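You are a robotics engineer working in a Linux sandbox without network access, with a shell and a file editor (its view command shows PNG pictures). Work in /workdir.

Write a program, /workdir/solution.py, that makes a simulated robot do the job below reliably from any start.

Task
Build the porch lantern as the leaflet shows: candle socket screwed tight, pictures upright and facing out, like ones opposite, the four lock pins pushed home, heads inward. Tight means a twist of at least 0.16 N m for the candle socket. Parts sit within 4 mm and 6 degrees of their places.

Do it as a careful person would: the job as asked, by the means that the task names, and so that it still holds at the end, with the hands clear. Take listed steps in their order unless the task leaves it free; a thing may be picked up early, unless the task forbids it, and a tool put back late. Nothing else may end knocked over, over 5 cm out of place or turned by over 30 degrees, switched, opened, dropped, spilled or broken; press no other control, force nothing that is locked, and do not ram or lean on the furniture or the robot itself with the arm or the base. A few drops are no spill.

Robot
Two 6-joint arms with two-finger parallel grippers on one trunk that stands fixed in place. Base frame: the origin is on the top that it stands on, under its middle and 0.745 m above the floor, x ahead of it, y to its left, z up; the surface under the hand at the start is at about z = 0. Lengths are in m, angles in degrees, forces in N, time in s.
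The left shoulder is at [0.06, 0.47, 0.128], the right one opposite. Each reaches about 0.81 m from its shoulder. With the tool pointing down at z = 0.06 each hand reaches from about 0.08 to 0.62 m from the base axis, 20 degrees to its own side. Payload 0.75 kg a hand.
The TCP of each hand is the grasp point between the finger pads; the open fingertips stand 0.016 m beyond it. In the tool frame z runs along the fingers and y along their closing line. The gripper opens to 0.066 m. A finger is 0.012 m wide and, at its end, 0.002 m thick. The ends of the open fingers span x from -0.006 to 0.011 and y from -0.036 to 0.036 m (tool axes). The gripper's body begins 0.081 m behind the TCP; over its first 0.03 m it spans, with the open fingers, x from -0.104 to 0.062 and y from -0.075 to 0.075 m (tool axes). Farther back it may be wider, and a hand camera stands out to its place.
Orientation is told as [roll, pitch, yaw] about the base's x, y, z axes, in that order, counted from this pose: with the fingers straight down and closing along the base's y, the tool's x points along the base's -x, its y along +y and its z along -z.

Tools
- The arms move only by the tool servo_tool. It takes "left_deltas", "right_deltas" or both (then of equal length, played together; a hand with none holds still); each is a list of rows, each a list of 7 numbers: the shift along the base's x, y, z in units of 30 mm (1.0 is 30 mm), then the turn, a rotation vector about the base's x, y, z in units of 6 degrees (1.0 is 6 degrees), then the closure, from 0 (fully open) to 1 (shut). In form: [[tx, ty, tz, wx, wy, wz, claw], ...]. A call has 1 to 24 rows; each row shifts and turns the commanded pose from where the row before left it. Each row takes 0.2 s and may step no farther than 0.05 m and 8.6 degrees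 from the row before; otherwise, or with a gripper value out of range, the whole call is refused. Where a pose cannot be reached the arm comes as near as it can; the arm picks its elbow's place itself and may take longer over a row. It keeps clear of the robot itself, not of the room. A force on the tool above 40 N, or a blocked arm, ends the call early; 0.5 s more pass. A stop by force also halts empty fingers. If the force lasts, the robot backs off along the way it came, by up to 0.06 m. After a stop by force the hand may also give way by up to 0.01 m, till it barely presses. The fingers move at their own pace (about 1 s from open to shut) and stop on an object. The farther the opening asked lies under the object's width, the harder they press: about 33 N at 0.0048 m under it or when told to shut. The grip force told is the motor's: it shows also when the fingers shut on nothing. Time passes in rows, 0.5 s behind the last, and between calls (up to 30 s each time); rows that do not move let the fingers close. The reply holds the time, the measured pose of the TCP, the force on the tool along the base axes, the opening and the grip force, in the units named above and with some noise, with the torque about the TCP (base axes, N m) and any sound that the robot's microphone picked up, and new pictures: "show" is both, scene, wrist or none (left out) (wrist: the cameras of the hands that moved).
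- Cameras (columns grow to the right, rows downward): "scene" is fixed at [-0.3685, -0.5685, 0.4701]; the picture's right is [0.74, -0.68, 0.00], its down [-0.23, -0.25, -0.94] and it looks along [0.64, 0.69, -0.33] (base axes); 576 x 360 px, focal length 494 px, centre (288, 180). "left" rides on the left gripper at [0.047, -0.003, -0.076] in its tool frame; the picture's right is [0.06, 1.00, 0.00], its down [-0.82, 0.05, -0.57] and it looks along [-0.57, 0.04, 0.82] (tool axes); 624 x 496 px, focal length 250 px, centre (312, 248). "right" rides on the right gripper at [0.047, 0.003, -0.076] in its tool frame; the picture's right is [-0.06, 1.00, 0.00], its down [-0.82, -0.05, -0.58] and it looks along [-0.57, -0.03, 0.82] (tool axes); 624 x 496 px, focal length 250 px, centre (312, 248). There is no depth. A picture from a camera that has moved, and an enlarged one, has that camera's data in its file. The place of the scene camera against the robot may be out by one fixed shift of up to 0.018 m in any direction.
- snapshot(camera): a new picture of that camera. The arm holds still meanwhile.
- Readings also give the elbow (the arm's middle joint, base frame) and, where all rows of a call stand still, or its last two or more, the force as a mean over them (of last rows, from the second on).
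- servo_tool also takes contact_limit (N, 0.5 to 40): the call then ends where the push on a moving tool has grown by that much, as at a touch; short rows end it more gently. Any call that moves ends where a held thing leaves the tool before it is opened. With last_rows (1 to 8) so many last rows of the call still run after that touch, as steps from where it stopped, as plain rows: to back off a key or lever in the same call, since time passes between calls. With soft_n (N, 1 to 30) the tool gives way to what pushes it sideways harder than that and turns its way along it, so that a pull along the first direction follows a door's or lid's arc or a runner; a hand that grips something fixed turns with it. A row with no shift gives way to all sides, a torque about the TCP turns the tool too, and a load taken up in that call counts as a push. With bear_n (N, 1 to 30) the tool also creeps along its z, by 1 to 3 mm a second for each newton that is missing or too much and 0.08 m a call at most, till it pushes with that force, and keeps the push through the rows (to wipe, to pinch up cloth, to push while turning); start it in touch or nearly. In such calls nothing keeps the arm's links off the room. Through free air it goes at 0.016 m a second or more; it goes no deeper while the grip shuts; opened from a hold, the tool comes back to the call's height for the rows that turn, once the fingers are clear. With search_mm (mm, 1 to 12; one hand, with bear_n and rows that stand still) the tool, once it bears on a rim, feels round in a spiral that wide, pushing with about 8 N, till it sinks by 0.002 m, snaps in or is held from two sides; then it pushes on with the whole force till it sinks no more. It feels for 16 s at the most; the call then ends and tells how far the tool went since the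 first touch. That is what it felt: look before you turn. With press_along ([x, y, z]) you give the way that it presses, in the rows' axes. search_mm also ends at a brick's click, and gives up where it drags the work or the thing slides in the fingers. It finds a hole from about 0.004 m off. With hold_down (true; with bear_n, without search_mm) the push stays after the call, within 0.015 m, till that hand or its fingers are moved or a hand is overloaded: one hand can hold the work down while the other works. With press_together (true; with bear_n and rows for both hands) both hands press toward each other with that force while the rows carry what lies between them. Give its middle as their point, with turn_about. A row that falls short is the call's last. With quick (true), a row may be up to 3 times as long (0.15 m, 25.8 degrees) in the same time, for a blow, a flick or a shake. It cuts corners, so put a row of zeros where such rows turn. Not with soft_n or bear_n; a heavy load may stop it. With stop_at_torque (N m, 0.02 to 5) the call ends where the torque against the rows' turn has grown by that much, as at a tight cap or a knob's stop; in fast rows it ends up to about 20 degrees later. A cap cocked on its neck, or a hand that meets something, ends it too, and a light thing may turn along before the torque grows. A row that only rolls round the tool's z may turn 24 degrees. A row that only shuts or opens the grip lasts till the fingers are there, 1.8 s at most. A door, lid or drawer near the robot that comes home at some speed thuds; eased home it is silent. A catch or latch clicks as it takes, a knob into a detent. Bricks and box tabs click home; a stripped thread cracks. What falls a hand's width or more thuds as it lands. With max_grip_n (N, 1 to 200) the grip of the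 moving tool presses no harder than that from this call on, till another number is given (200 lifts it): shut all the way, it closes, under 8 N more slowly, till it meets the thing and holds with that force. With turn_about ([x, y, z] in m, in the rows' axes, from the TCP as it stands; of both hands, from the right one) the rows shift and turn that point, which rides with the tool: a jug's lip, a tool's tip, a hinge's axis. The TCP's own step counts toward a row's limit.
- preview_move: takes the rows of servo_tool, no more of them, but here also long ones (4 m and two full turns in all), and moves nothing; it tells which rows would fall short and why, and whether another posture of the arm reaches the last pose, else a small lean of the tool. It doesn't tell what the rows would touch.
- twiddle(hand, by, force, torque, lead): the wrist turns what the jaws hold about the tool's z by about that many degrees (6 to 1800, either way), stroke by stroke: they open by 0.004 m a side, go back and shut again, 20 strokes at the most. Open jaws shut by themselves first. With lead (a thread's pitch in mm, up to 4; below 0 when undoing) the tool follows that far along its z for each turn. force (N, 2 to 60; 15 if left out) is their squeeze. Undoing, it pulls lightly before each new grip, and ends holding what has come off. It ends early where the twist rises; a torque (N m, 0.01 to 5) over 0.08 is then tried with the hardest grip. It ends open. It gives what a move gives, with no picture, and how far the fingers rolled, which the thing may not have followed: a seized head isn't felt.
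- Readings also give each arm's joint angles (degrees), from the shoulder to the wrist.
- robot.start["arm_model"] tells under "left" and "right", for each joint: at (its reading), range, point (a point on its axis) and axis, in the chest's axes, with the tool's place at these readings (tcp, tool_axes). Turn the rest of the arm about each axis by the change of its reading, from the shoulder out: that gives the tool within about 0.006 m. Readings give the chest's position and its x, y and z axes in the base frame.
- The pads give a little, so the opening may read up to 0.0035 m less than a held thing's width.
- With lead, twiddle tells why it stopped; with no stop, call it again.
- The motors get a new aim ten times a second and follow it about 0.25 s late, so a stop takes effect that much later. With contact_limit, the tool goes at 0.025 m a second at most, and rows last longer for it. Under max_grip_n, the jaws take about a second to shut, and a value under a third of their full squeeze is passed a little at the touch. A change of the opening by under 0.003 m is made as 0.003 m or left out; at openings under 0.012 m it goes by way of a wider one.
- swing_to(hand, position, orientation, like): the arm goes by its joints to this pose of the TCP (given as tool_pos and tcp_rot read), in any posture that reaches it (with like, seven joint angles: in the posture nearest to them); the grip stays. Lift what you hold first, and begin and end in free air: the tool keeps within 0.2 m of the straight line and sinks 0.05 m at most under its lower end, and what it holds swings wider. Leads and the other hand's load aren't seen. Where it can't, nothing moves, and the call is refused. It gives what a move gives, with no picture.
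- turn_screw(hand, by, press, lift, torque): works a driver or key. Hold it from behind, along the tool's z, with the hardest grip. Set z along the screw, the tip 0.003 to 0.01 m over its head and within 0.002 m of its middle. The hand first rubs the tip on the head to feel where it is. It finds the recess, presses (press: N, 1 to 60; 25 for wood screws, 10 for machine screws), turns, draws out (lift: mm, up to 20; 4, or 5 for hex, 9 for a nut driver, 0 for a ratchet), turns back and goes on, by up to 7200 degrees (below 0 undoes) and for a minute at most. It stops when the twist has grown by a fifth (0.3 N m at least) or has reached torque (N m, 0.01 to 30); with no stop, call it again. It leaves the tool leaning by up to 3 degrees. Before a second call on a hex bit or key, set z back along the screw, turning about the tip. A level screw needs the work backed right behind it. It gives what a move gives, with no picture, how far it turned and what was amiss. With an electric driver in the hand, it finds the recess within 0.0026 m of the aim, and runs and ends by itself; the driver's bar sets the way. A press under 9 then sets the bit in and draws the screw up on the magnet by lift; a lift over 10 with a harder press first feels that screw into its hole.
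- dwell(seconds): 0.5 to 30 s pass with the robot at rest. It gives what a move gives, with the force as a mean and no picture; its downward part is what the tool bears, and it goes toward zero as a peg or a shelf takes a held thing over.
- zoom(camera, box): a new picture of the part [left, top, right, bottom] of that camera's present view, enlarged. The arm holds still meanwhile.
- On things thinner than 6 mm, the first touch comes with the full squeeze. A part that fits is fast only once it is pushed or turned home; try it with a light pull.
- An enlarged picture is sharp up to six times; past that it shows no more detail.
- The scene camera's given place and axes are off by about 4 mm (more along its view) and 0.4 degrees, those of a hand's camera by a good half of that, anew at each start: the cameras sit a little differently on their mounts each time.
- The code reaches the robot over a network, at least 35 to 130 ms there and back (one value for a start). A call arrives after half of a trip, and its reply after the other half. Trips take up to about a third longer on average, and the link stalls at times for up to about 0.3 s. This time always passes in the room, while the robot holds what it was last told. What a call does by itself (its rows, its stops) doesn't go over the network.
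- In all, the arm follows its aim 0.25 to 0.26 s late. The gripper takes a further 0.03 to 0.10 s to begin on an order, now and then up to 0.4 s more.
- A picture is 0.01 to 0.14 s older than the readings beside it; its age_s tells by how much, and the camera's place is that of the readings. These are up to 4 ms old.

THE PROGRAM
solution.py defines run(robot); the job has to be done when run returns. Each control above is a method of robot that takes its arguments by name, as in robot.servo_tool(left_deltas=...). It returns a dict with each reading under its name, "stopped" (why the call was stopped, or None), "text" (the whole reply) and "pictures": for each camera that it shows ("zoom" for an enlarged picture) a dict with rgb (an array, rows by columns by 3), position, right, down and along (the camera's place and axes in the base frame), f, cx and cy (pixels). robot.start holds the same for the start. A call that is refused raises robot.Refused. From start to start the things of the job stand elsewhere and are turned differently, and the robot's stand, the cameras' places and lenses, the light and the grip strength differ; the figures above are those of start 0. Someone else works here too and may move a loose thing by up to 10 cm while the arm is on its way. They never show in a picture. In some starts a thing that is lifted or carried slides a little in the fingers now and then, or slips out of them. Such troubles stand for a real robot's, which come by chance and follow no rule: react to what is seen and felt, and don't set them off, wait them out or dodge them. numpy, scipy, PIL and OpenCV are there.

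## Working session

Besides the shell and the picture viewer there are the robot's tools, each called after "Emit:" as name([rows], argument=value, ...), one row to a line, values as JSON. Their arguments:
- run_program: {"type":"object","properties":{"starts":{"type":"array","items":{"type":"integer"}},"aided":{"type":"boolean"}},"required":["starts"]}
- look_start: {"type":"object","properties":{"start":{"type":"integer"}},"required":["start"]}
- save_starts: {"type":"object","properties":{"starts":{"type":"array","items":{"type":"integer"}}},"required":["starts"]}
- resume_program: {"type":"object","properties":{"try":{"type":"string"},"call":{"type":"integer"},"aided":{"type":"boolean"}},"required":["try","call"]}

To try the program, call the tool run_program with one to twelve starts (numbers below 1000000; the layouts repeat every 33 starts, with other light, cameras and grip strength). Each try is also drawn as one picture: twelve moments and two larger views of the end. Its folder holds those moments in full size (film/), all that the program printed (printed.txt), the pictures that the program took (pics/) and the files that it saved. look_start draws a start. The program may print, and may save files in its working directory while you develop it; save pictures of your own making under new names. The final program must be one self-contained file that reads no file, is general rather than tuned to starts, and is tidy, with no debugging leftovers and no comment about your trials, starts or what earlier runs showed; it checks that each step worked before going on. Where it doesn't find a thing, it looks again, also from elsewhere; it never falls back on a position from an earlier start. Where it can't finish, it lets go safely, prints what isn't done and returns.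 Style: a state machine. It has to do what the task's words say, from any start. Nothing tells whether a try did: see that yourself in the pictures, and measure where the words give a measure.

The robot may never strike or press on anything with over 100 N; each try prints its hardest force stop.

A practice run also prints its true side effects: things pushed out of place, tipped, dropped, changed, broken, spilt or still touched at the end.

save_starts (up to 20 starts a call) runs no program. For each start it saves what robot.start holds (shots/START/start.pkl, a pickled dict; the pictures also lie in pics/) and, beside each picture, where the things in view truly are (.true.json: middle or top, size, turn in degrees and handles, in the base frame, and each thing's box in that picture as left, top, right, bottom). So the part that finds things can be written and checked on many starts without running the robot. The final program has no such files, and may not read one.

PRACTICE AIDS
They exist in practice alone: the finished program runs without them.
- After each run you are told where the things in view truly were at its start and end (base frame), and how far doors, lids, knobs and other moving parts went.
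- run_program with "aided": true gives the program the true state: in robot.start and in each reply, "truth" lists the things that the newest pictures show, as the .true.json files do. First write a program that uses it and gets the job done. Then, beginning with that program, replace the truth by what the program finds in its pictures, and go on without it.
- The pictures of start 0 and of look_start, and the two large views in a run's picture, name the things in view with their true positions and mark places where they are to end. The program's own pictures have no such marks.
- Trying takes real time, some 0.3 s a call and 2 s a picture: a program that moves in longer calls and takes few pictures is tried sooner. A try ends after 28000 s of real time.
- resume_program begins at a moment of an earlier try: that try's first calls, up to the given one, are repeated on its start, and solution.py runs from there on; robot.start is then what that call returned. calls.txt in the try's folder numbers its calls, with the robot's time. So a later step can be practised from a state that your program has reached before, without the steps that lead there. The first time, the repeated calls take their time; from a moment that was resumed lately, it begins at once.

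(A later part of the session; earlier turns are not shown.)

```bash
cd /workdir; cat src/i_grips.py
```

```text
# ---------------------------------------------------------------- grips and seats

PINCH = np.array([2.5, 0, 10]) * MM
SPARE = 14 * MM
GRIPPED = spread([1.5, 0.9, 1.5], [1, 1.5, 1])
SLIDING = spread([4, 1.2, 4], [2, 5, 2])
LEANS = (0, 8, 16, 24, 32, 40, 48, 56, -8, -16, -24, -32, -40)
SQUARE = (0, 90, 180, 270)
ROUND = tuple(range(0, 360, 30))


class Grip:
    """The tool's pose in a part's frame when the fingers pinch a point of it."""

    def __init__(self, point, heading, lean, width, cost=0.0, pinch=PINCH):
        rotation = tool_rotation(heading * DEG, lean * DEG)
        self.pose = pose(np.array(point) * MM - rotation @ pinch, rotation)
        self.lean, self.width = lean, width * MM
        self.cost = cost + 0.6 * (lean / 60) ** 2 + 0.25 * (lean < 0)

    def suits(self, shape):
        points = apply(inverse(self.pose), shape.skin)
        return PALM.distance(points).min() > 6 * MM and all(
            FINGER.distance(apply(inverse(finger), points)).min() > MM
            for finger in finger_poses(self.width + 8 * MM))


def low_point(lean, gap):
    """Height of the pinch at which the finger tips keep a gap over the ground."""
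    return gap + 6 * (np.cos(lean * DEG) + abs(np.sin(lean * DEG)))


def all_grips():
    grips = {
        SOCKET: [Grip((0, 0, 23), heading, lean, 42, pinch=PINCH * (0, 0, 1))
                 for heading in ROUND for lean in LEANS],
        CANDLE: [Grip((0, 0, 41), heading, lean, 34) for heading in ROUND for lean in LEANS],
        POST: [Grip((0, 0, height), heading, lean, 22, cost) for heading in SQUARE for lean in LEANS + (64,)
               for height, cost in ((126, 0), (105, 0.1), (80, 0.2))],
        PANEL: [Grip((x, 0, PANEL_HEIGHT - 7), heading, lean, 5, abs(x) / 90) for heading in (0, 180)
                for lean in LEANS + (64, 72, 80, -48, -56) for x in (0, -17, 17, -34, 34)],
        FRAME: [Grip((0, 0, low_point(lean, 2.5)), heading, lean, 24) for heading in (0, 180) for lean in LEANS],
        PIN: [Grip((-7.5, 0, low_point(lean, 3.5)), heading, lean, 12) for heading in (0, 180) for lean in LEANS],
    }
    grips[PIN] += [Grip((-6.9, 0, low_point(lean, 7.5)), heading, lean, 14, 0.3)
                   for heading in (90, 270) for lean in LEANS]
    grips[PANEL] += [Grip((side * 47, 0, height), 90 + side * 90, lean, 5, 0.2) for side in (-1, 1)
                     for height in (130, 100, 65) for lean in (30, 45, 60, 75, 90)]
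    return {shape: [grip for grip in found if grip.suits(shape)] for shape, found in grips.items()}


GRIPS = all_grips()


def take_in_hand(body, arm, grip):
    """Notes that the fingers hold a part; their pads centre and square it, but let it slide between them."""
    pads = grip.pose @ pose(PINCH)
    offset = difference(arm.pose() @ pose(PINCH), body.pose() @ pads) * (1, 0, 1, 0, 1, 0)
    axes = adjoint(pads)
    body.put(arm.tool, arm.pose() @ pose(PINCH) @ small_pose(offset) @ inverse(pads),
             *(axes @ covariance @ axes.T for covariance in (GRIPPED, SLIDING)))
    arm.held, arm.grip = body, grip


class Seat:
    """A place for a part: its pose on a parent, and the way in.

    The part first touches `depth` before it is home. Each pair holds a point of the part, a mate,
    and the point of the mate that the first one has to meet there.
    """

    def __init__(self, parent, local, depth=0, pairs=(), play=1.0, way=-UP, lead_in=0):
        self.parent, self.local, self.way, self.body = parent, local, np.array(way, float), None
        self.depth, self.play, self.lead_in = depth * MM, play * MM, lead_in * MM
        self.keys = np.array([key for key, _, _ in pairs], float).reshape(-1, 3) * MM
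        self.mates = [mate for _, mate, _ in pairs]
        self.marks = np.array([mark for _, _, mark in pairs], float).reshape(-1, 3) * MM

    def home(self):
        return self.local if self.parent is None else self.parent.pose() @ self.local

    def targets(self):
        return np.array([apply(mate.pose(), mark) for mate, mark in zip(self.mates, self.marks)])

    def entry(self, gap):
        """The part's pose a gap before the first touch, in line with its mates as they stand."""
        where = self.home() @ pose(-self.way * self.depth)
        if self.mates:
            targets = apply(inverse(where), self.targets())
            keys, spans = self.keys - self.keys.mean(0), targets - targets.mean(0)
            twist = rot_z(np.arctan2(np.cross(keys, spans)[:, 2].sum(), (keys * spans).sum() + 1e-9))
            where = where @ pose(targets.mean(0) - twist @ self.keys.mean(0), twist)
        return where @ pose(-self.way * gap)

    def waiting(self):
        """The part's pose while it is lined up, clear of everything."""
        if self.way[2]:
            return self.entry(self.lead_in + HOVER)
        return raised(self.entry(HOVER / 2), HOVER / 2)

    def path(self, gap):
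        """Like `entry`, but past the first touch it leads over to the home pose."""
        if gap >= 0 or not self.depth:
            return self.entry(gap)
        return blend(self.entry(0), self.home(), -gap / self.depth)

    def across(self):
        return np.eye(3) - np.outer(self.way, self.way)

    def heading(self):
        return self.home()[:3, :3] @ self.way

    def shortfall(self, body):
        """How far a part still has to go along the way in."""
        return (self.home() - body.pose())[:3, 3] @ self.heading()

    def doubt(self, body):
        """The standard deviation of the sideways miss where it is largest, as a vector along that miss."""
        worst = np.zeros(3)
        for key, mate in zip(self.keys, self.mates):
            rows = self.across() @ adjoint(pose(-key))[:3]
            values, axes = np.linalg.eigh(rows @ body.world.doubt(mate, body) @ rows.T)
            worst = max(worst, axes[:, -1] * np.sqrt(values[-1]), key=norm)
        return body.pose()[:3, :3] @ worst


def turned(angle, position):
    return pose(rotation=rot_z(angle * DEG)) @ pose(np.array(position) * MM)


def socket_seats(base):
    return [Seat(base, turned(yaw, (0, 0, BASE_TOP)), STUD_TOP - BASE_TOP,
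                 [((0, 0, 0), base, (0, 0, STUD_TOP))], 0.8) for yaw in ROUND]


def candle_seats(socket):
    return [Seat(socket, turned(yaw, (0, 0, SOCKET_FLOOR)), SOCKET_HEIGHT - SOCKET_FLOOR,
                 [((0, 0, 0), socket, (0, 0, SOCKET_HEIGHT))], 1.2) for yaw in ROUND]


def post_seat(base, corner):
    return Seat(base, turned(90 * corner, (-PITCH, -PITCH, BASE_TOP)), POST_FOOT,
                [((0, 0, -POST_FOOT), base, (*CORNERS[corner], BASE_TOP))], 1.0)


def panel_seat(base, posts, side):
    pairs = [((-PANEL_HALF_WIDTH, 0, 0), posts[side], (7, 0, POST_BODY)),
             ((PANEL_HALF_WIDTH, 0, 0), posts[(side + 1) % 4], (0, 7, POST_BODY))]
    return Seat(base, turned(90 * side, (0, -PITCH, BASE_TOP)), POST_BODY, pairs, 0.6,
                lead_in=POST_TOP - POST_BODY)


def frame_seat(base, posts, quarter):
    pairs = [((*corner, 0), posts[(index + quarter) % 4], (0, 0, POST_TOP))
             for index, corner in enumerate(CORNERS)]
    return Seat(base, turned(90 * quarter, (0, 0, BASE_TOP + POST_BODY)), POST_TOP - POST_BODY, pairs, 1.0)


def pin_seat(post):
    floor = POST_BODY + FRAME_THICKNESS
    return Seat(post, turned(180, (-6, 0, floor)), 26, [((26, 0, 3), post, (6, 0, floor + 3.6))], 0.7,
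                (1, 0, 0))


# ---------------------------------------------------------------- choosing the way to move a part

HOVER = 16 * MM
STANDOFF = 25 * MM
SHORT_STOPS = {PANEL: np.arange(0, 60, 8) * MM, PIN: [12 * MM]}
HAND_GAP = 25 * MM
RELAY_COST = 0.6
PINCHED = 25.8 * MM


class Move:
    """One arm's share in bringing a part on: its grip, and the seat where it lets go.

    The hand opens `short` before the part is home, or once the hand of the move `then` has it.
    """

    def __init__(self, body, arm, grip, seat=None, short=0.0, then=None):
        self.body, self.arm, self.grip, self.seat = body, arm, grip, seat
        self.short, self.then = short, then


def strain(arm, tools):
    """Cost of reaching a series of tool poses; infinite where one is out of reach."""
    tools = np.array(tools)
    least = arm.room(arm.joints_for(tools)).min(0)
    cost = 2 * np.maximum(0, 1 - least / (14 * DEG)) ** 2 + norm(tools[0][..., :3, 3] - arm.nominal[:3, 3], axis=-1)
    return np.where(least > 0.5 * DEG, cost, np.inf)[()]


def crowding(room, tools, opening):
    """Cost of the narrowest gap round the hand in a series of poses."""
    least = FAR
    for tool in tools:
        least = min(least, room.clearance(room.arm.joints_for(tool), opening))
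        if least < 2.5 * MM:
            return np.inf
    return max(0, 1 - least / (12 * MM))


def hand_gap(first, second):
    """The room between two hands on one part."""
    hands = [[(grip.pose @ finger, FINGER) for finger in finger_poses(grip.width + SPARE)] + [(grip.pose, PALM)]
             for grip in (first, second)]
    return min(shape.distance(apply(inverse(where) @ frame, other.skin)).min()
               for (where, shape), (frame, other) in itertools.product(*hands))


class Planner:
    """Finds the chain of grips that brings one of some like parts into one of some seats.

    A hold is an arm with a grip. Tall parts change holds in the air, the others on the table.
    After failures, some noise on the costs makes the next try a different one.
    """

    def __init__(self, world, bodies, seats, noise=0.0):
        self.world, self.bodies, self.seats, self.shape = world, bodies, seats, bodies[0].shape
        self.holds = list(itertools.product(world.arms, GRIPS[self.shape]))
        self.awkwardness = np.array([grip.cost for _, grip in self.holds]) + noise * RANDOM.random(len(self.holds))
        self.rooms = {(arm, body): Room(arm, [body, *world.arms], slack=7 * MM)
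                      for arm in world.arms for body in bodies}
        self.in_air = self.shape in (POST, PANEL)

    def take_cost(self, body, arm, grip, where, depth):
        """Cost of gripping a part at a pose and drawing it out."""
        tool = where @ grip.pose
        tools = [tool, tool @ pose(-UP * STANDOFF), raised(tool, depth + HOVER)]
        cost = strain(arm, tools)
        return cost + crowding(self.rooms[arm, body], tools[:2], grip.width + SPARE) if cost < np.inf else cost

    def beginning(self, arm, grip):
        """The cheapest way to get a part into a hold: its cost and the part."""
        for holder in self.world.arms:
            if holder.held:
                return 0.0 if holder is arm and holder.grip is grip else np.inf, holder.held
        return min(((self.take_cost(body, arm, grip, body.pose(), body.sunk), body) for body in self.bodies),
                   key=lambda option: option[0])

    def ending(self, arm, grip):
        """The cheapest way from a hold into a seat: its cost, the seat and how early the hand lets go."""
        options = [(np.inf, None, 0.0)]
        for seat in self.seats if self.shape is not SOCKET or grip.lean == 0 else ():
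            home, shorts = seat.home(), SHORT_STOPS.get(self.shape, [0.0])
            top = seat.waiting() @ grip.pose
            effort = strain(arm, [top, home @ grip.pose, home @ pose(-seat.way * shorts[0]) @ grip.pose
                                  @ pose(-UP * STANDOFF)])
            for short in shorts:
                cost = effort + (short - shorts[0]) / (30 * MM)
                if cost >= min(option[0] for option in options):
                    break
                tool = home @ pose(-seat.way * short) @ grip.pose
                options.append((cost + crowding(self.rooms[arm, self.bodies[0]],
                                                [tool, tool @ pose(-UP * STANDOFF), top], grip.width + 8 * MM),
                                seat, short))
        return min(options, key=lambda option: option[0])

    def relay_places(self):
        """Poses of the part at which it can change holds."""
        if self.in_air:
            turns = [rot_z(yaw * DEG) @ rot_y(tilt * DEG) for yaw in range(0, 360, 15) for tilt in (0, 25, -25, 50, -50)]
            return np.array([pose(spot - rotation @ self.shape.centre, rotation) for rotation in turns
                             for spot in lattice((0.18, 0.26, 0.34), (-0.12, 0, 0.12), (0.17, 0.24, 0.31))])
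        cloud = self.rooms[self.world.arms[0], self.bodies[0]].cloud
        low = cloud[cloud[:, 2] < 0.2, :2]
        spots = [spot for spot in lattice(np.arange(0.12, 0.5, 0.04), np.arange(-0.28, 0.5, 0.04), [0])
                 if norm(low - spot[:2], axis=1).min() > self.shape.radius + 0.03]
        return np.array([pose(spot, rot_z(yaw * DEG)) for spot in spots for yaw in ROUND]).reshape(-1, 4, 4)

    def relay_costs(self, places):
        """The cost of each hold at each place, and the least cost of changing from each hold to each."""
        reach = np.array([strain(arm, [places @ grip.pose, places @ grip.pose @ pose(-UP * 2 * STANDOFF)])
                          for arm, grip in self.holds], np.float32)
        reach += 0.3 * (1 - places[:, 2, 2])
        links = np.array([(reach[:, row < np.inf] + row[row < np.inf]).min(1, initial=np.inf) for row in reach])
        if self.in_air:
            sides = np.array([arm.side for arm, _ in self.holds])
            links[sides[:, None] == sides] = np.inf
            for point, least in (((0, 0, 0.01), 0.055), ((0, 0, -0.12), 0.2)):
                points = np.array([apply(grip.pose, point) for _, grip in self.holds])
                links[norm(points[:, None] - points, axis=2) < least] = np.inf
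        return reach, links / 2 + RELAY_COST

    def relay_fits(self, body, where, giving, taking):
        """Whether both holds have room at a place."""
        if not self.in_air:
            return sum(self.take_cost(body, *hold, where, 0.0) for hold in (giving, taking)) < 3.5
        (giver, first), (taker, second) = giving, taking
        joints = giver.joints_for(where @ first.pose)
        if self.rooms[giver, body].clearance(joints, first.width, (self.shape, inverse(first.pose))) < 22 * MM:
            return False
        room = Room(taker, [body, *self.world.arms], giver.solids(joints, first.width))
        return all(room.clearance(taker.joints_for(where @ second.pose @ pose(-UP * back)),
                                  second.width + SPARE) > 18 * MM for back in (0, 2 * STANDOFF))

    def relay_place(self, body, places, reach, first, second):
        """A place with room for the change between two holds, or None."""
        giving, taking = self.holds[first], self.holds[second]
        if self.in_air and hand_gap(giving[1], taking[1]) < HAND_GAP:
            return None
        costs = reach[first] + reach[second]
        ranked = np.argsort(costs)[:min((costs < np.inf).sum(), 150)]
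        return next((places[k] for k in ranked[np.unique(np.linspace(0, 1, 14) ** 2 * (len(ranked) - 1) // 1).astype(int)]
                     if self.relay_fits(body, places[k], giving, taking)), None)

    def best(self):
        """The cost of the best chain, and its first move; None if there is none."""
        starts, ends = [self.beginning(*hold) for hold in self.holds], [self.ending(*hold) for hold in self.holds]
        costs = np.full((len(self.holds) + 2,) * 2, np.inf)
        costs[0, 2:] = [start[0] for start in starts] + self.awkwardness
        costs[2:, 1] = [end[0] for end in ends]
        found = {}
        if cheapest_chain(costs)[1] > costs[0].min() + costs[:, 1].min() + RELAY_COST + 0.4:
            places = self.relay_places()
            reach, links = self.relay_costs(places)
            costs[2:, 2:] = links + self.awkwardness
        for attempt in itertools.count():
            chain, cost = cheapest_chain(costs)
            if cost == np.inf:
                return cost, None
            chain = [node - 2 for node in chain[1:-1]]
            body = starts[chain[0]][1]
            for pair in zip(chain, chain[1:]):
                if pair not in found:
                    found[pair] = self.relay_place(body, places, reach, *pair) if attempt < 600 else None
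                if found[pair] is None:
                    costs[pair[0] + 2, pair[1] + 2] = np.inf
                    break
            else:
                break
            if attempt == 600:
                costs[2:, 2:] = np.inf
        if len(chain) == 1:
            return cost, Move(body, *self.holds[chain[0]], *ends[chain[0]][1:])
        then = Move(body, *self.holds[chain[1]]) if self.in_air else None
        return cost, Move(body, *self.holds[chain[0]], Seat(None, found[tuple(chain[:2])]), then=then)


def pinch_move(world, pin, noise):
    """The arm and grip that best squeeze a started pin home against its post, or None."""
    options, out = [(np.inf, None)], max(pin.seat.shortfall(pin), 0) / MM
    for arm in world.arms:
        room = Room(arm, [pin, pin.seat.parent, *world.arms])
        for heading, lean in itertools.product((90, 270), LEANS):
            grip = Grip((out / 2 - 0.9, 0, low_point(lean, 8.5)), heading, lean, PINCHED / MM + out)
            tools = [pin.pose() @ grip.pose @ pose(-UP * back) for back in (0, STANDOFF)]
            cost = strain(arm, tools) + crowding(room, tools, WIDEST) + grip.cost + noise * RANDOM.random()
            options.append((cost, Move(pin, arm, grip, pin.seat)))
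    return min(options, key=lambda option: option[0])[1]
```

```bash
cd /workdir; cat src/c_vision.py src/d_world.py
```

```text
# ---------------------------------------------------------------- pictures

BINS = 8
OPPONENT = np.array([[1 / 3, 1 / 3, 1 / 3], [1.2, -1.2, 0], [0.5, 0.5, -1]], np.float32)


class Lens:
    """The pinhole model of a picture."""

    def __init__(self, data):
        self.focal = data['f']
        self.centre = np.array([data['cx'], data['cy']]) - 0.5
        self.size = np.array(np.shape(data['rgb'])[1::-1])

    def project(self, points):
        """Pixels of points in the camera's frame; points behind it land far outside."""
        depth = points[..., 2:]
        pixels = points[..., :2] / np.maximum(depth, 0.005) * self.focal + self.centre
        return np.where(depth > 0.005, pixels, -1e4)

    def contains(self, pixels, border=3):
        return ((pixels > border) & (pixels < self.size - 1 - border)).all(-1)


class Picture(Lens):
    """One camera picture with the edge measurements that are made in it."""

    def __init__(self, data, camera=None):
        super().__init__(data)
        self.camera, self.rgb, self.maps = camera, np.asarray(data['rgb'])[..., :3], {}
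        self.channels = cv2.GaussianBlur(self.rgb.astype(np.float32), (0, 0), 0.7) @ OPPONENT.T

    def edge_map(self, level):
        """Edge strength by direction, pooled over blocks of `level` pixels."""
        if 0 not in self.maps:
            dx, dy = (cv2.Sobel(self.channels, -1, *order) / 4 for order in ((1, 0), (0, 1)))
            xx, yy, xy = (dx * dx).sum(2), (dy * dy).sum(2), (dx * dy).sum(2)
            light = cv2.blur(self.channels[..., 0], (5, 5)) + 25
            strength = np.clip((np.sqrt(xx + yy) / light - 0.03) / 0.15, 0, 1)
            angle = np.arctan2(2 * xy, xx - yy) / 2
            self.maps[0] = [strength * np.cos(angle - np.float32(k * np.pi / BINS)) ** 12
                            for k in range(BINS)]
        if level not in self.maps:
            layers = []
            for layer in self.maps[0]:
                layer = cv2.dilate(layer, np.ones((level | 1, level | 1)))
                layer = cv2.resize(layer, None, fx=1 / level, fy=1 / level,
                                   interpolation=cv2.INTER_AREA)
                layer = cv2.GaussianBlur(layer, (0, 0), 1.2) - 0.7 * cv2.blur(layer, (11, 11))
                layers.append(np.pad(layer, 1))
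            self.maps[level] = np.array(layers)
        return self.maps[level]

    def edge_score(self, pixels, normals, level):
        """How well an edge of the given direction shows at each pixel."""
        layers = self.edge_map(level)
        bins = np.round(np.arctan2(normals[..., 1], normals[..., 0]) / np.pi * BINS).astype(int)
        cells = np.clip((pixels + 0.5) / level + 1, 0, np.array(layers.shape[:0:-1]) - 1).astype(int)
        return layers[bins % BINS, cells[..., 1], cells[..., 0]]

    def edges_near(self, pixels, normals, reach):
        """Offsets and strengths of the edges met along each normal."""
        steps = np.arange(-np.ceil(reach) - 2, np.ceil(reach) + 2.1, 0.5)
        tangents = normals[:, ::-1] * [1, -1]
        rows = []
        for side in (-2, -1, 0, 1, 2):
            grid = (pixels + side * tangents)[:, None] + normals[:, None] * steps[:, None]
            rows.append(cv2.remap(self.channels, grid.astype(np.float32), None, cv2.INTER_CUBIC,
                                  borderMode=cv2.BORDER_REPLICATE))
        profile = np.mean(rows, 0)
        slope = norm(profile[:, 4:] - profile[:, :-4], axis=2)
        slant = norm((rows[3] + rows[4] - rows[0] - rows[1])[:, 3:-3] / 3, axis=2)
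        light = (profile[:, 5:-1, 0] + profile[:, 1:-5, 0]) / 2 + 25
        before, middle, after = slope[:, :-2], slope[:, 1:-1], slope[:, 2:]
        peak = (middle > before) & (middle >= after)
        offsets = steps[3:-3] + 0.25 * (before - after) / np.minimum(before - 2 * middle + after, -1e-6)
        strength = np.clip(((middle - slant) / light - 0.02) / 0.06, 0, 1)
        return np.where(peak, offsets, 0), strength * peak


class EdgeSamples:
    """Points on the visible edges of a shape, and how they move in the picture with its pose."""

    def __init__(self, picture, shape, relative, hidden):
        eye = inverse(relative)[:3, 3]
        lines = shape.contours(eye)
        length = norm(lines[:, 1] - lines[:, 0], axis=1)
        depth = np.maximum(apply(relative, lines)[..., 2].mean(1), 0.04)
        ends = picture.project(apply(relative, lines))
        span = np.minimum(norm(ends[:, 1] - ends[:, 0], axis=1), length / depth * picture.focal)
        points, index = along(lines, span / 6)
        keep = picture.contains(picture.project(apply(relative, points)))
        keep[keep] = ~(shape.blocks(points[keep], eye, -0.2 * MM) | hidden(points[keep]))
        self.points, index = points[keep], index[keep]
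        self.repeats = np.maximum(np.round(span / 6) * np.clip(10 * MM / length, 1 / 3, None), 1)[index]
        seen = apply(relative, self.points)
        self.pixels = picture.project(seen)
        self.scale = picture.focal / seen[:, 2]
        rays = np.zeros((len(seen), 2, 3))
        rays[:, 0, 0] = rays[:, 1, 1] = 1
        rays[:, :, 2] = -seen[:, :2] / seen[:, 2:]
        shifts = rays @ relative[:3, :3] * self.scale[:, None, None]
        self.motion = np.concatenate([shifts, np.cross(self.points[:, None], shifts)], axis=2)
        tangents = (shifts @ (lines[index, 1] - lines[index, 0])[..., None])[..., 0]
        self.normals = tangents[:, ::-1] * [1, -1] / (norm(tangents, axis=1, keepdims=True) + 1e-12)
        self.across = (self.normals[:, None] @ self.motion)[:, 0]

    def __len__(self):
        return len(self.points)

    def doubt(self, covariance):
        """Typical standard deviation of the edges' places, in pixels."""
        return np.sqrt(np.percentile(((self.across @ covariance) * self.across).sum(1), 80))


class Fit:
    """A shape's pose in a camera's frame, found from the edges near a first guess."""

    def __init__(self, picture, shape, expected, covariance, hidden, guess):
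        self.relative, self.support, self.count, self.merit = guess, 0.0, 0, -np.inf
        stiffness = np.linalg.inv(covariance + spread(0.05, 0.02))
        for widths in ((3, 2.2, 1.6, 1.2, 1), (1.4, 1, 1)):
            samples = EdgeSamples(picture, shape, self.relative, lambda p: hidden(p, self.relative))
            if len(samples) < 10:
                return
            tolerance = np.hypot(0.6, 0.2 * MM * samples.scale)
            variance = 0.4 ** 2 + (0.2 * MM * samples.scale) ** 2 * samples.repeats
            offsets, strength = picture.edges_near(samples.pixels, samples.normals,
                                                   min(2.5 * widths[0] * tolerance.max(), 14))
            pull, step = stiffness @ difference(self.relative, expected), np.zeros(6)
            for width in widths:
                miss = (offsets - (samples.across @ step)[:, None]) / (width * tolerance[:, None])
                match = strength * np.exp(-miss ** 2 / 2)
                total = match.sum(1) + 1e-9
                weighted = samples.across.T * (total / (total + 0.3) / variance)
                self.information = weighted @ samples.across
                self.gradient = weighted @ ((match * offsets).sum(1) / total)
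                step = np.linalg.solve(self.information + stiffness, self.gradient + pull)
            self.gradient = self.gradient - self.information @ step
            self.relative = self.relative @ small_pose(step)
        self.samples, self.matches = samples, match.max(1)
        self.support, self.count = self.matches.mean(), len(samples)
        offset = difference(expected, self.relative)
        self.surprise = np.sqrt(offset @ stiffness @ offset)
        self.merit = self.support - 0.008 * self.surprise ** 2
        self.good = self.support > 0.45 + 2 / self.count and self.surprise < 6


def first_guesses(picture, samples, covariance, count=3):
    """Pose offsets within a covariance at which the edges match best, coarse to fine."""
    doubt = samples.doubt(covariance)
    if doubt < 1.5:
        return []
    some = np.linspace(0, len(samples) - 1, min(len(samples), 140)).astype(int)
    pixels, normals = samples.pixels[some], samples.normals[some]
    motion, across = samples.motion[some], samples.across[some]
    root = np.linalg.cholesky(covariance + spread(0.01, 0.01))
    gains, axes = np.linalg.eigh((across @ root).T @ (across @ root) / len(some))
    draws = RANDOM.normal(size=(2500, 6)) * 1.3
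    levels = [level for level in (8, 4, 2) if doubt > 2.5 * level or level == 2] + [2, 1]
    for level in levels:
        moved = pixels + (motion @ (root @ draws.T)).transpose(2, 0, 1)
        score = picture.edge_score(moved, normals, level).mean(1) - 0.002 * (draws ** 2).sum(1)
        order = np.argsort(-score)[:400]
        places, leaders = draws[order] @ (across @ root).T, []
        free = np.ones(len(order), bool)
        while free.any() and len(leaders) < 12:
            first = free.argmax()
            leaders.append(draws[order[first]])
            free &= np.sqrt(((places - places[first]) ** 2).mean(1)) > 1.5 * level
        jitter = np.minimum(0.6, 0.8 * level / np.sqrt(np.maximum(gains, 1e-9)))
        draws = np.repeat(leaders, 100, axis=0)
        draws += RANDOM.normal(size=draws.shape) * jitter @ axes.T * RANDOM.random((len(draws), 1))
    return [root @ leader for leader in leaders[:count]]


def fit_shape(picture, shape, expected, covariance, hidden, pinned=None):
    """The best fit of a shape near its expected pose, or None where too little of it shows."""
    samples = EdgeSamples(picture, shape, expected, lambda points: hidden(points, expected))
    if len(samples) < 10:
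        return None
    if pinned:
        hold = samples.across.T @ samples.across / len(samples) * 4 / pinned ** 2
        covariance = np.linalg.inv(np.linalg.inv(covariance + spread(0.05, 0.02)) + hold)
    guesses = [np.zeros(6)] + first_guesses(picture, samples, covariance)
    fits = [Fit(picture, shape, expected, covariance, hidden, expected @ small_pose(guess))
            for guess in guesses]
    best = max(fits, key=lambda fit: fit.merit)
    return best if best.count else None


# ---------------------------------------------------------------- the estimate of the world

WORK_AREA = np.array([[-0.06, -0.42], [0.68, 0.74]])


class Node:
    """A frame whose pose on its parent is part of the estimate."""

    def __init__(self, world, parent, local, covariance):
        self.world, self.parent, self.local = world, parent, local
        self.block = world.enrol(self)
        self.forget(covariance)

    def pose(self):
        return self.local if self.parent is None else self.parent.pose() @ self.local

    def own_motion(self):
        return adjoint(self.pose())

    def jacobian(self):
        """The frame's motion in the base frame for a change of each estimated number."""
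        result = np.zeros((6, len(self.world.covariance))) if self.parent is None \
            else self.parent.jacobian()
        result[:, self.block] += self.own_motion()
        return result

    def correct(self, step):
        self.local = self.local @ small_pose(step)

    def forget(self, covariance):
        """Drops what is known about the pose and starts anew from a covariance."""
        self.world.covariance[self.block] = self.world.covariance[:, self.block] = 0
        self.loosen(covariance)

    def loosen(self, covariance):
        self.world.covariance[self.block, self.block] += covariance

    def fade(self, keep, covariance):
        """Lets a passing error decay towards zero and a new one take its place."""
        self.local = blend(np.eye(4), self.local, keep)
        self.world.covariance[self.block] *= keep
        self.world.covariance[:, self.block] *= keep
        self.loosen((1 - keep ** 2) * covariance)


class Linkage(Node):
    """An arm's joints; the estimated numbers are the offsets of their readings."""

    def __init__(self, world, shoulder, covariance):
        super().__init__(world, shoulder, None, covariance)
        self.readings, self.offsets = np.zeros(6), np.zeros(6)

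    def pose(self):
        return self.parent.pose() @ forward(self.readings + self.offsets)

    def own_motion(self):
        return adjoint(self.parent.pose()) @ joint_twists(self.readings + self.offsets)

    def correct(self, step):
        self.offsets = self.offsets + step


class Camera(Node):
    """A camera on a hand or in the room."""

    def __init__(self, world, name, parent, local, covariance, data):
        super().__init__(world, parent, local, covariance)
        self.name, self.lens, self.table_colours = name, Lens(data), []


class Body(Node):
    """A thing on the table, in a holder, in a hand or in the lantern."""

    def __init__(self, world, name, shape):
        super().__init__(world, None, np.eye(4), np.zeros((6, 6)))
        self.name, self.shape = name, shape
        self.known, self.seat, self.sunk, self.fast = False, None, 0.0, False
        self.kind, self.votes, self.slack = None, np.zeros(4), None

    def put(self, parent, where, covariance, slack=None):
        """Sets the body at a pose in the base frame, from now on riding on a parent.

        The slack is the covariance of the shifts that it may make there unnoticed.
        """
        self.parent, self.known, self.slack = parent, True, covariance if slack is None else slack
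        self.local = where if parent is None else inverse(parent.pose()) @ where
        self.forget(covariance)

    def middle(self):
        return apply(self.pose(), self.shape.centre)

    def corners(self):
        return apply(self.pose(), self.shape.corners)


class World:
    """Kalman filter over the calibration of arms and cameras and the poses of all bodies."""

    def __init__(self):
        self.nodes, self.bodies, self.arms = [], [], []
        self.covariance = np.zeros((0, 0))
        self.floor, self.area = 0.0, WORK_AREA.copy()

    def enrol(self, node):
        self.nodes.append(node)
        self.covariance = np.pad(self.covariance, (0, 6))
        return slice(len(self.covariance) - 6, len(self.covariance))

    def add(self, name, shape):
        self.bodies.append(Body(self, name, shape))
        return self.bodies[-1]

    def sensitivity(self, observer, body):
        """How a body moves against another frame, in its own axes, with each estimated number."""
        return adjoint(inverse(body.pose())) @ (body.jacobian() - observer.jacobian())

    def doubt(self, observer, body):
        rows = self.sensitivity(observer, body)
        return rows @ self.covariance @ rows.T

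    def solids(self, skip=()):
        """Pose, shape and owner of everything that takes up room."""
        found = [(body.pose(), body.shape, body) for body in self.bodies if body.known]
        found += [(where, shape, arm) for arm in self.arms for where, shape in arm.solids()]
        found.append((np.eye(4), TRUNK, None))
        return [solid for solid in found if solid[2] not in skip]

    def screen(self, camera, where, skip=()):
        """A test of which points, given in a camera's frame, are hidden from it at a pose."""
        own = [arm for arm in self.arms if arm.camera is camera]
        view = inverse(where)
        solids = [(view @ frame, shape, 0.5 * MM if isinstance(owner, Body) else 3 * MM)
                  for frame, shape, owner in self.solids([*skip, *own])]
        solids += [(inverse(camera.local) @ frame, FINGER, 2.5 * MM)
                   for arm in own for frame in finger_poses(arm.opening)]
        centres = np.array([apply(frame, shape.centre) for frame, shape, _ in solids])
        radii = np.array([shape.radius + margin for _, shape, margin in solids])

        def hidden(points):
            result = np.zeros(len(points), bool)
            share = np.clip(centres @ points.T / (points ** 2).sum(1), 0, 1)
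            near = norm(centres[:, None] - share[..., None] * points, axis=2) < radii[:, None]
            for index in np.flatnonzero(near.any(1)):
                frame, shape, margin = solids[index]
                back, some = inverse(frame), near[index] & ~result
                result[some] = shape.blocks(apply(back, points[some]), back[:3, 3], margin)
            return result
        return hidden

    def fit(self, picture, body, pinned=None, slack=0):
        """Fits a body near its expected place; `pinned` says to how many pixels that is right."""
        camera = picture.camera.pose()
        screen = self.screen(picture.camera, camera, [body])
        expected, covariance = inverse(camera) @ body.pose(), self.doubt(picture.camera, body)
        return fit_shape(picture, body.shape, expected, covariance + slack,
                         lambda points, relative: screen(apply(relative, points)), pinned)

    def absorb(self, camera, body, fit):
        """Corrects the whole estimate with one fit."""
        damping = np.linalg.inv(np.eye(6) + fit.information @ spread(0.12, 0.08))
        information, gradient = damping @ fit.information, damping @ fit.gradient
        total = np.zeros(len(self.covariance))
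        for _ in range(4):
            rows = self.sensitivity(camera, body)
            miss = difference(inverse(camera.pose()) @ body.pose(), fit.relative)
            shared = self.covariance @ rows.T
            gain = shared @ np.linalg.inv(np.eye(6) + information @ rows @ shared)
            step = gain @ (information @ (miss + rows @ total) + gradient) - total
            total += step
            for node in self.nodes:
                node.correct(step[node.block])
            if np.abs(step).max() < 2e-3:
                break
        self.covariance -= gain @ information @ shared.T
        self.covariance = (self.covariance + self.covariance.T) / 2

    def measure(self, picture, bodies, watched):
        """Fits bodies in a picture, one after another; gives the fit of each that shows.

        A watched body that fits badly is sought within its slack.
        """
        fits = {}
        for body in bodies:
            fit = self.fit(picture, body) if body.known else None
            if fit and body in watched and (fit.support < 0.75 or fit.surprise > 4):
                wide = self.fit(picture, body, slack=body.slack)
                if wide and wide.good and wide.count > 25 and wide.merit > max(fit.merit + 0.1, 0.55):
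                    body.loosen(body.slack)
                    fit = wide
            if fit:
                fits[body] = fit
                if fit.good:
                    self.absorb(picture.camera, body, fit)
        return fits
```

```bash
cd /workdir; cat src/e_arm.py src/g_plan.py
```

```text
# ---------------------------------------------------------------- the arms

WIDEST = 0.066
PLAY = np.array([0.16, 0.40, 0.37, 0.15, 0.17, 0.10]) * DEG
BACKLASH = 9 * MM
JOINT_OFFSETS = np.diag((np.array([1.5, 1.5, 1.5, 4, 3, 4]) * DEG) ** 2)
SHOULDER_MOUNT = spread(6, 0.3)
CAMERA_MOUNT = spread(2.5, 0.25)
STRAY = spread(0.4, 0.14)


def camera_pose(data):
    left, _, right = np.linalg.svd(np.array([data['right'], data['down'], data['along']]).T)
    return pose(data['position'], left @ right)


class Arm:
    """One arm: its calibration, its readings and its moves. Joint angles are as they are read."""

    def __init__(self, world, link, name):
        self.world, self.link, self.name = world, link, name
        self.side = 1 if name == 'left' else -1
        self.nominal = pose((0.06, self.side * 0.47, 0.128))
        self.shoulder = Node(world, None, self.nominal, SHOULDER_MOUNT)
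        self.linkage = Linkage(world, self.shoulder, JOINT_OFFSETS)
        self.tool = Node(world, self.linkage, np.eye(4), STRAY)
        start = link.robot.start
        self.mount = inverse(self.read_pose(start)) @ camera_pose(start['pictures'][name])
        self.camera = Camera(world, name, self.tool, self.mount, CAMERA_MOUNT, start['pictures'][name])
        self.command = inverse(self.nominal) @ self.read_pose(start)
        self.closure, self.sag, self.anchored = 0.0, np.zeros(6), False
        self.held, self.grip, self.way = None, None, np.zeros(3)
        self.read(start)
        world.arms.append(self)

    @property
    def joints(self):
        return self.linkage.readings

    def doubt_calibration(self):
        self.shoulder.forget(SHOULDER_MOUNT)
        self.linkage.forget(JOINT_OFFSETS)
        self.tool.forget(STRAY)
        self.camera.forget(CAMERA_MOUNT)
        self.shoulder.local, self.camera.local = self.nominal, self.mount

    def read_pose(self, reply):
        rotation = Rotation.from_euler('xyz', reply[self.name + '_tcp_rot'], degrees=True)
        return pose(reply[self.name + '_tool_pos'], rotation.as_matrix() @ TOOL_DOWN)

    def read(self, reply):
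        self.opening = reply[self.name + '_grip_width']
        self.squeeze = reply[self.name + '_gripper_force']
        self.torque = np.array(reply[self.name + '_ft_torque'])
        self.stand_at(self.read_pose(reply))

    def stand_at(self, read_pose):
        self.set_joints(solve_joints(inverse(self.nominal) @ read_pose))

    def set_joints(self, joints):
        self.tool.fade(np.exp(-norm(joints - self.joints) / 0.8), STRAY)
        self.linkage.readings = joints

    def pose(self):
        return self.tool.pose()

    def pose_at(self, joints):
        return self.shoulder.local @ forward(joints + self.linkage.offsets) @ self.tool.local

    def joints_for(self, tool):
        wanted = inverse(self.shoulder.local) @ tool @ inverse(self.tool.local)
        return solve_joints(wanted) - self.linkage.offsets

    def room(self, joints):
        """How far the joints are from their nearest limit; negative beyond it."""
        bend = np.maximum(joints[..., 2] + min(self.linkage.offsets[2], 0) - CRANK, 0)
        wrist = np.sqrt(UPPER ** 2 + FOREARM ** 2 + 2 * UPPER * FOREARM * np.cos(bend))
        return np.minimum(np.minimum(joints - JOINT_LOW, JOINT_HIGH - joints).min(-1), (STRETCH - wrist) / 0.1)

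    def solids(self, joints=None, opening=None):
        joints = self.joints if joints is None else joints
        upper, fore, tool = (self.shoulder.local @ link
                             for link in links(joints + self.linkage.offsets))
        tool = tool @ self.tool.local
        fingers = finger_poses(self.opening if opening is None else opening)
        return [(tool @ finger, FINGER) for finger in fingers] + \
            [(tool, PALM), (fore, FOREARM_LINK), (upper, UPPER_LINK)]

    def row(self, aim):
        """The servo row that takes the commanded pose to an aim; shifts count in 0.1 mm."""
        joints = solve_joints(aim)
        if ((joints < JOINT_STOPS[0]) | (joints > JOINT_STOPS[1])).any():
            aim = forward(np.clip(joints, *JOINT_STOPS))
        shift = (aim[:3, 3] - self.command[:3, 3]).round(4)
        rotation = turn_vector(aim[:3, :3] @ self.command[:3, :3].T)
        self.command = pose(self.command[:3, 3] + shift, aim[:3, :3])
        return [float(value) for value in (*shift / 0.03, *rotation / (6 * DEG), self.closure)]

    def rows(self, aims, pace):
        """Rows through joint aims, none longer than the pace allows."""
        rows, last = [], solve_joints(self.command)
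        for aim in np.clip(aims, *JOINT_STOPS):
            step = difference(forward(last), forward(aim))
            count = int(max(norm(step[:3]) / pace, norm(step[3:]) / (pace * 3),
                            np.abs(aim - last).max() / (pace * 3.5))) + 1
            rows += [self.row(forward(last + (aim - last) * (k + 1) / count)) for k in range(count)]
            last = aim
        return rows

    def send(self, rows, **options):
        """Plays servo rows; gives the reason if they were stopped."""
        for first in range(0, len(rows), 24):
            reply = self.link.call('servo_tool', **{self.name + '_deltas': rows[first:first + 24]},
                                   **options)
            if reply['stopped']:
                self.command, self.anchored = forward(self.joints - self.sag), False
                return reply['stopped']
            if 'out of reach' in reply['text']:
                self.anchor()
                return 'out of reach'
        return None

    def follow(self, path, pace=0.03, free=True, **options):
        """Moves through joint angles, leading each joint by its sag and its friction.

        In free air the miss at the end corrects the estimate of the sag.
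        """
        aims, last, lead, self.way = [], self.joints, np.zeros(6), np.zeros(3)
        for joints in path:
            moving = np.abs(joints - last) > 0.02 * DEG
            lead = np.where(moving, PLAY * np.sign(joints - last), lead)
            last = np.where(moving, joints, last)
            aims.append(joints + lead - self.sag)
        stopped = self.send(self.rows(aims + aims[-1:], pace), **options)
        if free and not stopped:
            miss = np.clip(self.joints - path[-1], -0.6 * DEG, 0.6 * DEG)
            self.sag = np.clip(self.sag + 0.5 * miss * (lead != 0), -1.2 * DEG, 1.2 * DEG)
        return stopped

    def anchor(self):
        """Sets the commanded pose anew, to the one that keeps the tool where it is."""
        joints = np.clip(self.joints - self.sag, *JOINT_STOPS)
        read = self.nominal @ forward(joints)
        angles = Rotation.from_matrix(read[:3, :3] @ TOOL_DOWN).as_euler('xyz', degrees=True)
        self.link.call('swing_to', hand=self.name, position=read[:3, 3].tolist(), orientation=angles.tolist())
        self.command, self.anchored = forward(joints), True

    def line(self, goal, start=None, step=0.008):
        """Joint angles along a straight line of the tool."""
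        start = self.pose() if start is None else start
        offset = difference(start, goal)
        count = int(max(norm(offset[:3]) / step, norm(offset[3:]) / (6 * step))) + 1
        return [self.joints_for(start @ small_pose(offset * (k + 1) / count)) for k in range(count)]

    def glide(self, goal, step=0.008, **options):
        path = self.line(goal, step=step)
        if min(self.room(joints) for joints in path) < -2.5 * DEG:
            raise StepFailed(f'the {self.name} arm cannot follow a straight line there')
        return self.follow(path, **options)

    def advance(self, goal, points, way, step, steer_to=0.0, patience=10 * MM):
        """Moves along a way in short steps and steers points that ride on the tool towards their goals.

        Steering ends `steer_to` before the goal. Gives what is left of the way, once the tool is
        there or has hardly followed the last `patience` of its command.
        """
        riding, sent, lefts = apply(inverse(goal), points), [0.0], []
        takeup, self.way = 0.0 if way @ self.way > 0.8 else BACKLASH, way
        while True:
            places = apply(self.pose(), riding)
            miss = (points - places).mean(0)
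            left = miss @ way
            lefts.append(left)
            progress = np.interp(sent[-1] - patience, sent, lefts, left=np.inf) - left
            if left < min(step / 3, 1.2 * MM) or progress < 0.15 * patience < 0.15 * (sent[-1] - takeup):
                return left
            rotation = turn_vector(goal @ inverse(self.pose()))
            rotation *= 0.6 * max(0, 1 - 0.25 * DEG / (norm(rotation) + 1e-9)) * (left > steer_to)
            aside = miss - left * way
            shift = aside * min(0.7, 5 * MM / (norm(aside) + 1e-9)) * (left > steer_to)
            shift += way * min(step, max(left, 1.5 * MM))
            sent.append(sent[-1] + shift @ way)
            shift += np.cross(rotation, self.pose()[:3, 3] - places.mean(0))
            aim = pose(self.command[:3, 3] + shift, turn(rotation) @ self.command[:3, :3])
            if self.send([self.row(aim), self.row(aim)]):
                return left

    def shift(self, offset, step=5 * MM):
        """Moves the tool, and what it holds, straight by an offset, with little drift to the sides."""
        goal = pose(offset) @ self.pose()
        point = goal @ self.held.local if self.held else goal
        return self.advance(goal, point[None, :3, 3], offset / norm(offset), step, patience=20 * MM)

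    def push(self, shift):
        """Shifts the command alone; against a stop each millimetre gives about a newton."""
        aim = pose(shift) @ self.command
        return self.send([self.row(blend(self.command, aim, 0.5)), self.row(aim)])

    def relax(self):
        """Takes back what the command lies beyond the tool."""
        self.follow([self.joints], free=False)

    def roll(self, angle, step, **options):
        """Turns the last joint alone, keeping the push of the others."""
        count = int(abs(angle) / step) + 1
        rows = [self.row(self.command @ pose(rotation=rot_z(angle / count))) for _ in range(count)]
        return self.send(rows, **options)

    def twist(self):
        """The torque with which the work resists a turn about the tool's z, as a mean of readings."""
        readings = []
        for _ in range(3):
            self.send([self.row(self.command)] * 2)
            readings.append(-self.torque @ self.pose()[:3, 2])
        return np.mean(readings)

    def close_along(self, wide, narrow, offset):
        """Closes the fingers from one opening to another while the tool shifts."""
        self.set_opening(wide)
        start, count, rows = self.command, int((wide - narrow) / (3.2 * MM)) + 1, []
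        for share in np.arange(1, count + 1) / count:
            self.closure = float(1 - (wide + (narrow - wide) * share) / WIDEST)
            rows += [self.row(pose(offset * share) @ start) for _ in range(2)]
        self.send(rows)

    def set_opening(self, opening, **options):
        self.closure = float(np.clip(1 - opening / WIDEST, 0, 1))
        rows = [[0.0] * 6 + [self.closure]] * 3
        self.link.call('servo_tool', **{self.name + '_deltas': rows}, **options)


class Link:
    """The calls to the robot; each reply brings the arms' readings up to date."""

    def __init__(self, robot, world):
        self.robot, self.world = robot, world

    def call(self, name, **arguments):
        try:
            reply = getattr(self.robot, name)(**arguments)
        except self.robot.Refused as refusal:
            raise StepFailed(f'{name} was refused: {refusal}') from refusal
        for arm in self.world.arms:
            if arm.name + '_tool_pos' in reply:
                arm.read(reply)
        return reply


# ---------------------------------------------------------------- keeping clear

TRAVEL_MARGIN = 14 * MM
FAR = 35 * MM
OUTSIDE_HEIGHT = 0.27
RETREATS = ((0, 0.03), (0, 0.07), (0, 0.12), (0, 0.18), (0.03, 0), (0.06, 0.02), (0.12, 0.04))
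FOLDING = np.array([0, -0.25, 0.2, 0, -0.05, 0])


class Room:
    """What one arm has to keep clear of, as points on the surfaces."""

    def __init__(self, arm, skip=(), extra=(), slack=0.0):
        world = arm.world
        self.arm, self.floor, self.area = arm, world.floor - slack, world.area
        self.overreach = min(arm.room(arm.joints), 0) - 1.5 * DEG
        solids = world.solids([arm, arm.held, *skip]) + [(*solid, None) for solid in extra]
        solids += [(other.shoulder.local, PEDESTAL, None) for other in world.arms]
        clouds = [np.c_[apply(where, shape.skin),
                        np.full(len(shape.skin), 12 * MM if isinstance(owner, Arm) else 0)]
                  for where, shape, owner in solids]
        self.cloud = np.vstack(clouds)
        self.pedestal = np.arange(len(self.cloud)) >= sum(len(cloud) for cloud in clouds[:-2])

    @staticmethod
    def distance(where, shape, cloud):
        local = (cloud[:, :3] - where[:3, 3]) @ where[:3, :3]
        near = (np.abs(local - shape.centre) < shape.half + FAR).all(1)
        return (shape.distance(local[near]) - cloud[near, 3]).min() if near.any() else FAR

    def gap(self, where, shape, cloud):
        """The gap to the things, to the floor and to what may stand outside the work area."""
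        corners = apply(where, shape.corners)
        inside = np.minimum(corners[:, :2] - self.area[0], self.area[1] - corners[:, :2]).min(1)
        return min(self.distance(where, shape, cloud), corners[:, 2].min() - self.floor,
                   np.maximum(inside + TRAVEL_MARGIN, corners[:, 2] - OUTSIDE_HEIGHT).min())

    def clearance(self, joints, opening=None, load=None):
        """The least gap round the arm and a load (shape, pose in the tool); negative if none."""
        arm = self.arm
        if arm.room(joints) < self.overreach:
            return -1.0
        solids = arm.solids(joints, opening)
        tool = solids[2][0]
        near = self.cloud[((self.cloud[:, :3] - tool[:3, 3]) ** 2).sum(1) < 0.28 ** 2]
        gaps = [self.gap(*solids[0], near), self.gap(*solids[1], near),
                self.gap(*solids[2], near) - 5 * MM,
                self.distance(*solids[3], self.cloud[~self.pedestal]) - 10 * MM,
                apply(solids[3][0], FOREARM_LINK.corners)[:, 2].min() - self.floor - 10 * MM,
                self.distance(*solids[4], self.cloud[~self.pedestal & (self.cloud[:, 2] > 0.15)]) - 10 * MM]
        if load:
            gaps.append(self.gap(tool @ load[1], load[0], near))
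        return min(gaps)

    def free_roll(self, sense, opening):
        """How far the last joint can turn one way."""
        joints, step = self.arm.joints.copy(), np.r_[np.zeros(5), sense * 6 * DEG]
        while abs(joints[5] + step[5]) < 160 * DEG or joints[5] * sense < 0:
            if self.clearance(joints + step, opening) < 6 * MM:
                break
            joints += step
        return joints[5] - self.arm.joints[5]

    def route(self, goal, start=None):
        """Joint angles from the present ones to a goal, round everything in the way."""
        arm = self.arm
        start = arm.joints if start is None else start
        load = arm.held and (arm.held.shape, arm.held.local)
        ends = [(arm.pose_at(joints), self.clearance(joints, load=load)) for joints in (start, goal)]

        def passable(joints):
            tool = arm.pose_at(joints)
            if load and tilt_of(tool @ load[1]) > 0.4 + max(tilt_of(end @ load[1]) for end, _ in ends):
                return False
            need = min(margin, *(gap - 1.5 * MM + 0.2 * max(norm(tool[:3, 3] - end[:3, 3]) - 0.03, 0)
                                 for end, gap in ends))
            return self.clearance(joints, load=load) >= need

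        nodes = [start, goal] + [arm.joints_for(raised(end @ pose(-UP * back), height))
                                 for end, _ in ends for back, height in RETREATS]
        blocked, cleared, tested = set(), set(), 2
        for margin in np.linspace(TRAVEL_MARGIN, 0.6 * TRAVEL_MARGIN, 7):
            nodes[tested:] = [joints for joints in nodes[tested:] if arm.room(joints) > 0 and passable(joints)]
            tested, scaled = len(nodes), np.array(nodes) * JOINT_LEVERS
            lengths = norm(scaled[:, None] - scaled, axis=2) + 0.01
            for _ in range(200):
                for leg in blocked:
                    lengths[leg] = np.inf
                chain, length = cheapest_chain(lengths)
                if length == np.inf:
                    break
                for a, b in [leg for leg in zip(chain, chain[1:]) if leg not in cleared]:
                    steps = joint_line(nodes[a], nodes[b])
                    if not all(passable(steps[k]) for k in RANDOM.permutation(len(steps) - 1)):
                        blocked.add((a, b))
                        break
                    cleared.add((a, b))
                else:
                    return [nodes[index] for index in chain[1:]]
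            for joints, (end, _) in zip((start, goal), ends):
                for _ in range(8):
                    place = blend(ends[0][0], ends[1][0], RANDOM.random())[:3, 3] + RANDOM.normal(0, 0.08, 3)
                    place[2] = RANDOM.uniform(0.15, 0.42)
                    nodes.append(arm.joints_for(pose(place, rot_z(RANDOM.normal(0, 1)) @ end[:3, :3])))
                    nodes.append(joints + RANDOM.normal(FOLDING, 0.1) * RANDOM.uniform(0.3, 2))
        raise StepFailed(f'no free way for the {arm.name} arm')


JOINT_LEVERS = np.array([0.55, 0.5, 0.45, 0.25, 0.3, 0.12])


def joint_line(start, end):
    count = int(norm((end - start) * JOINT_LEVERS) / 0.016) + 1
    return [start + (end - start) * (k + 1) / count for k in range(count)]


def cheapest_chain(costs):
    """The cheapest way from the first node of a cost matrix to the second, and its cost."""
    total, before = dijkstra(np.where(np.isfinite(costs), costs + 1e-6, 0), indices=0, return_predecessors=True)
    chain = [1]
    while np.isfinite(total[1]) and chain[0] != 0:
        chain.insert(0, int(before[chain[0]]))
    return chain, total[1]


def travel(arm, joints):
    """Takes an arm through free air to joint angles."""
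    arm.anchor()
    chain = [arm.joints] + Room(arm).route(joints)
    path = [step for a, b in zip(chain, chain[1:]) for step in joint_line(a, b)[::-2][::-1]]
    stopped = arm.follow(path + path[-1:], pace=0.025 if arm.held else 0.04)
    if stopped:
        raise StepFailed(f'the {arm.name} arm was stopped on its way: {stopped}')
    if norm(arm.pose()[:3, 3] - arm.pose_at(joints)[:3, 3]) > 6 * MM:
        arm.follow([joints])
```

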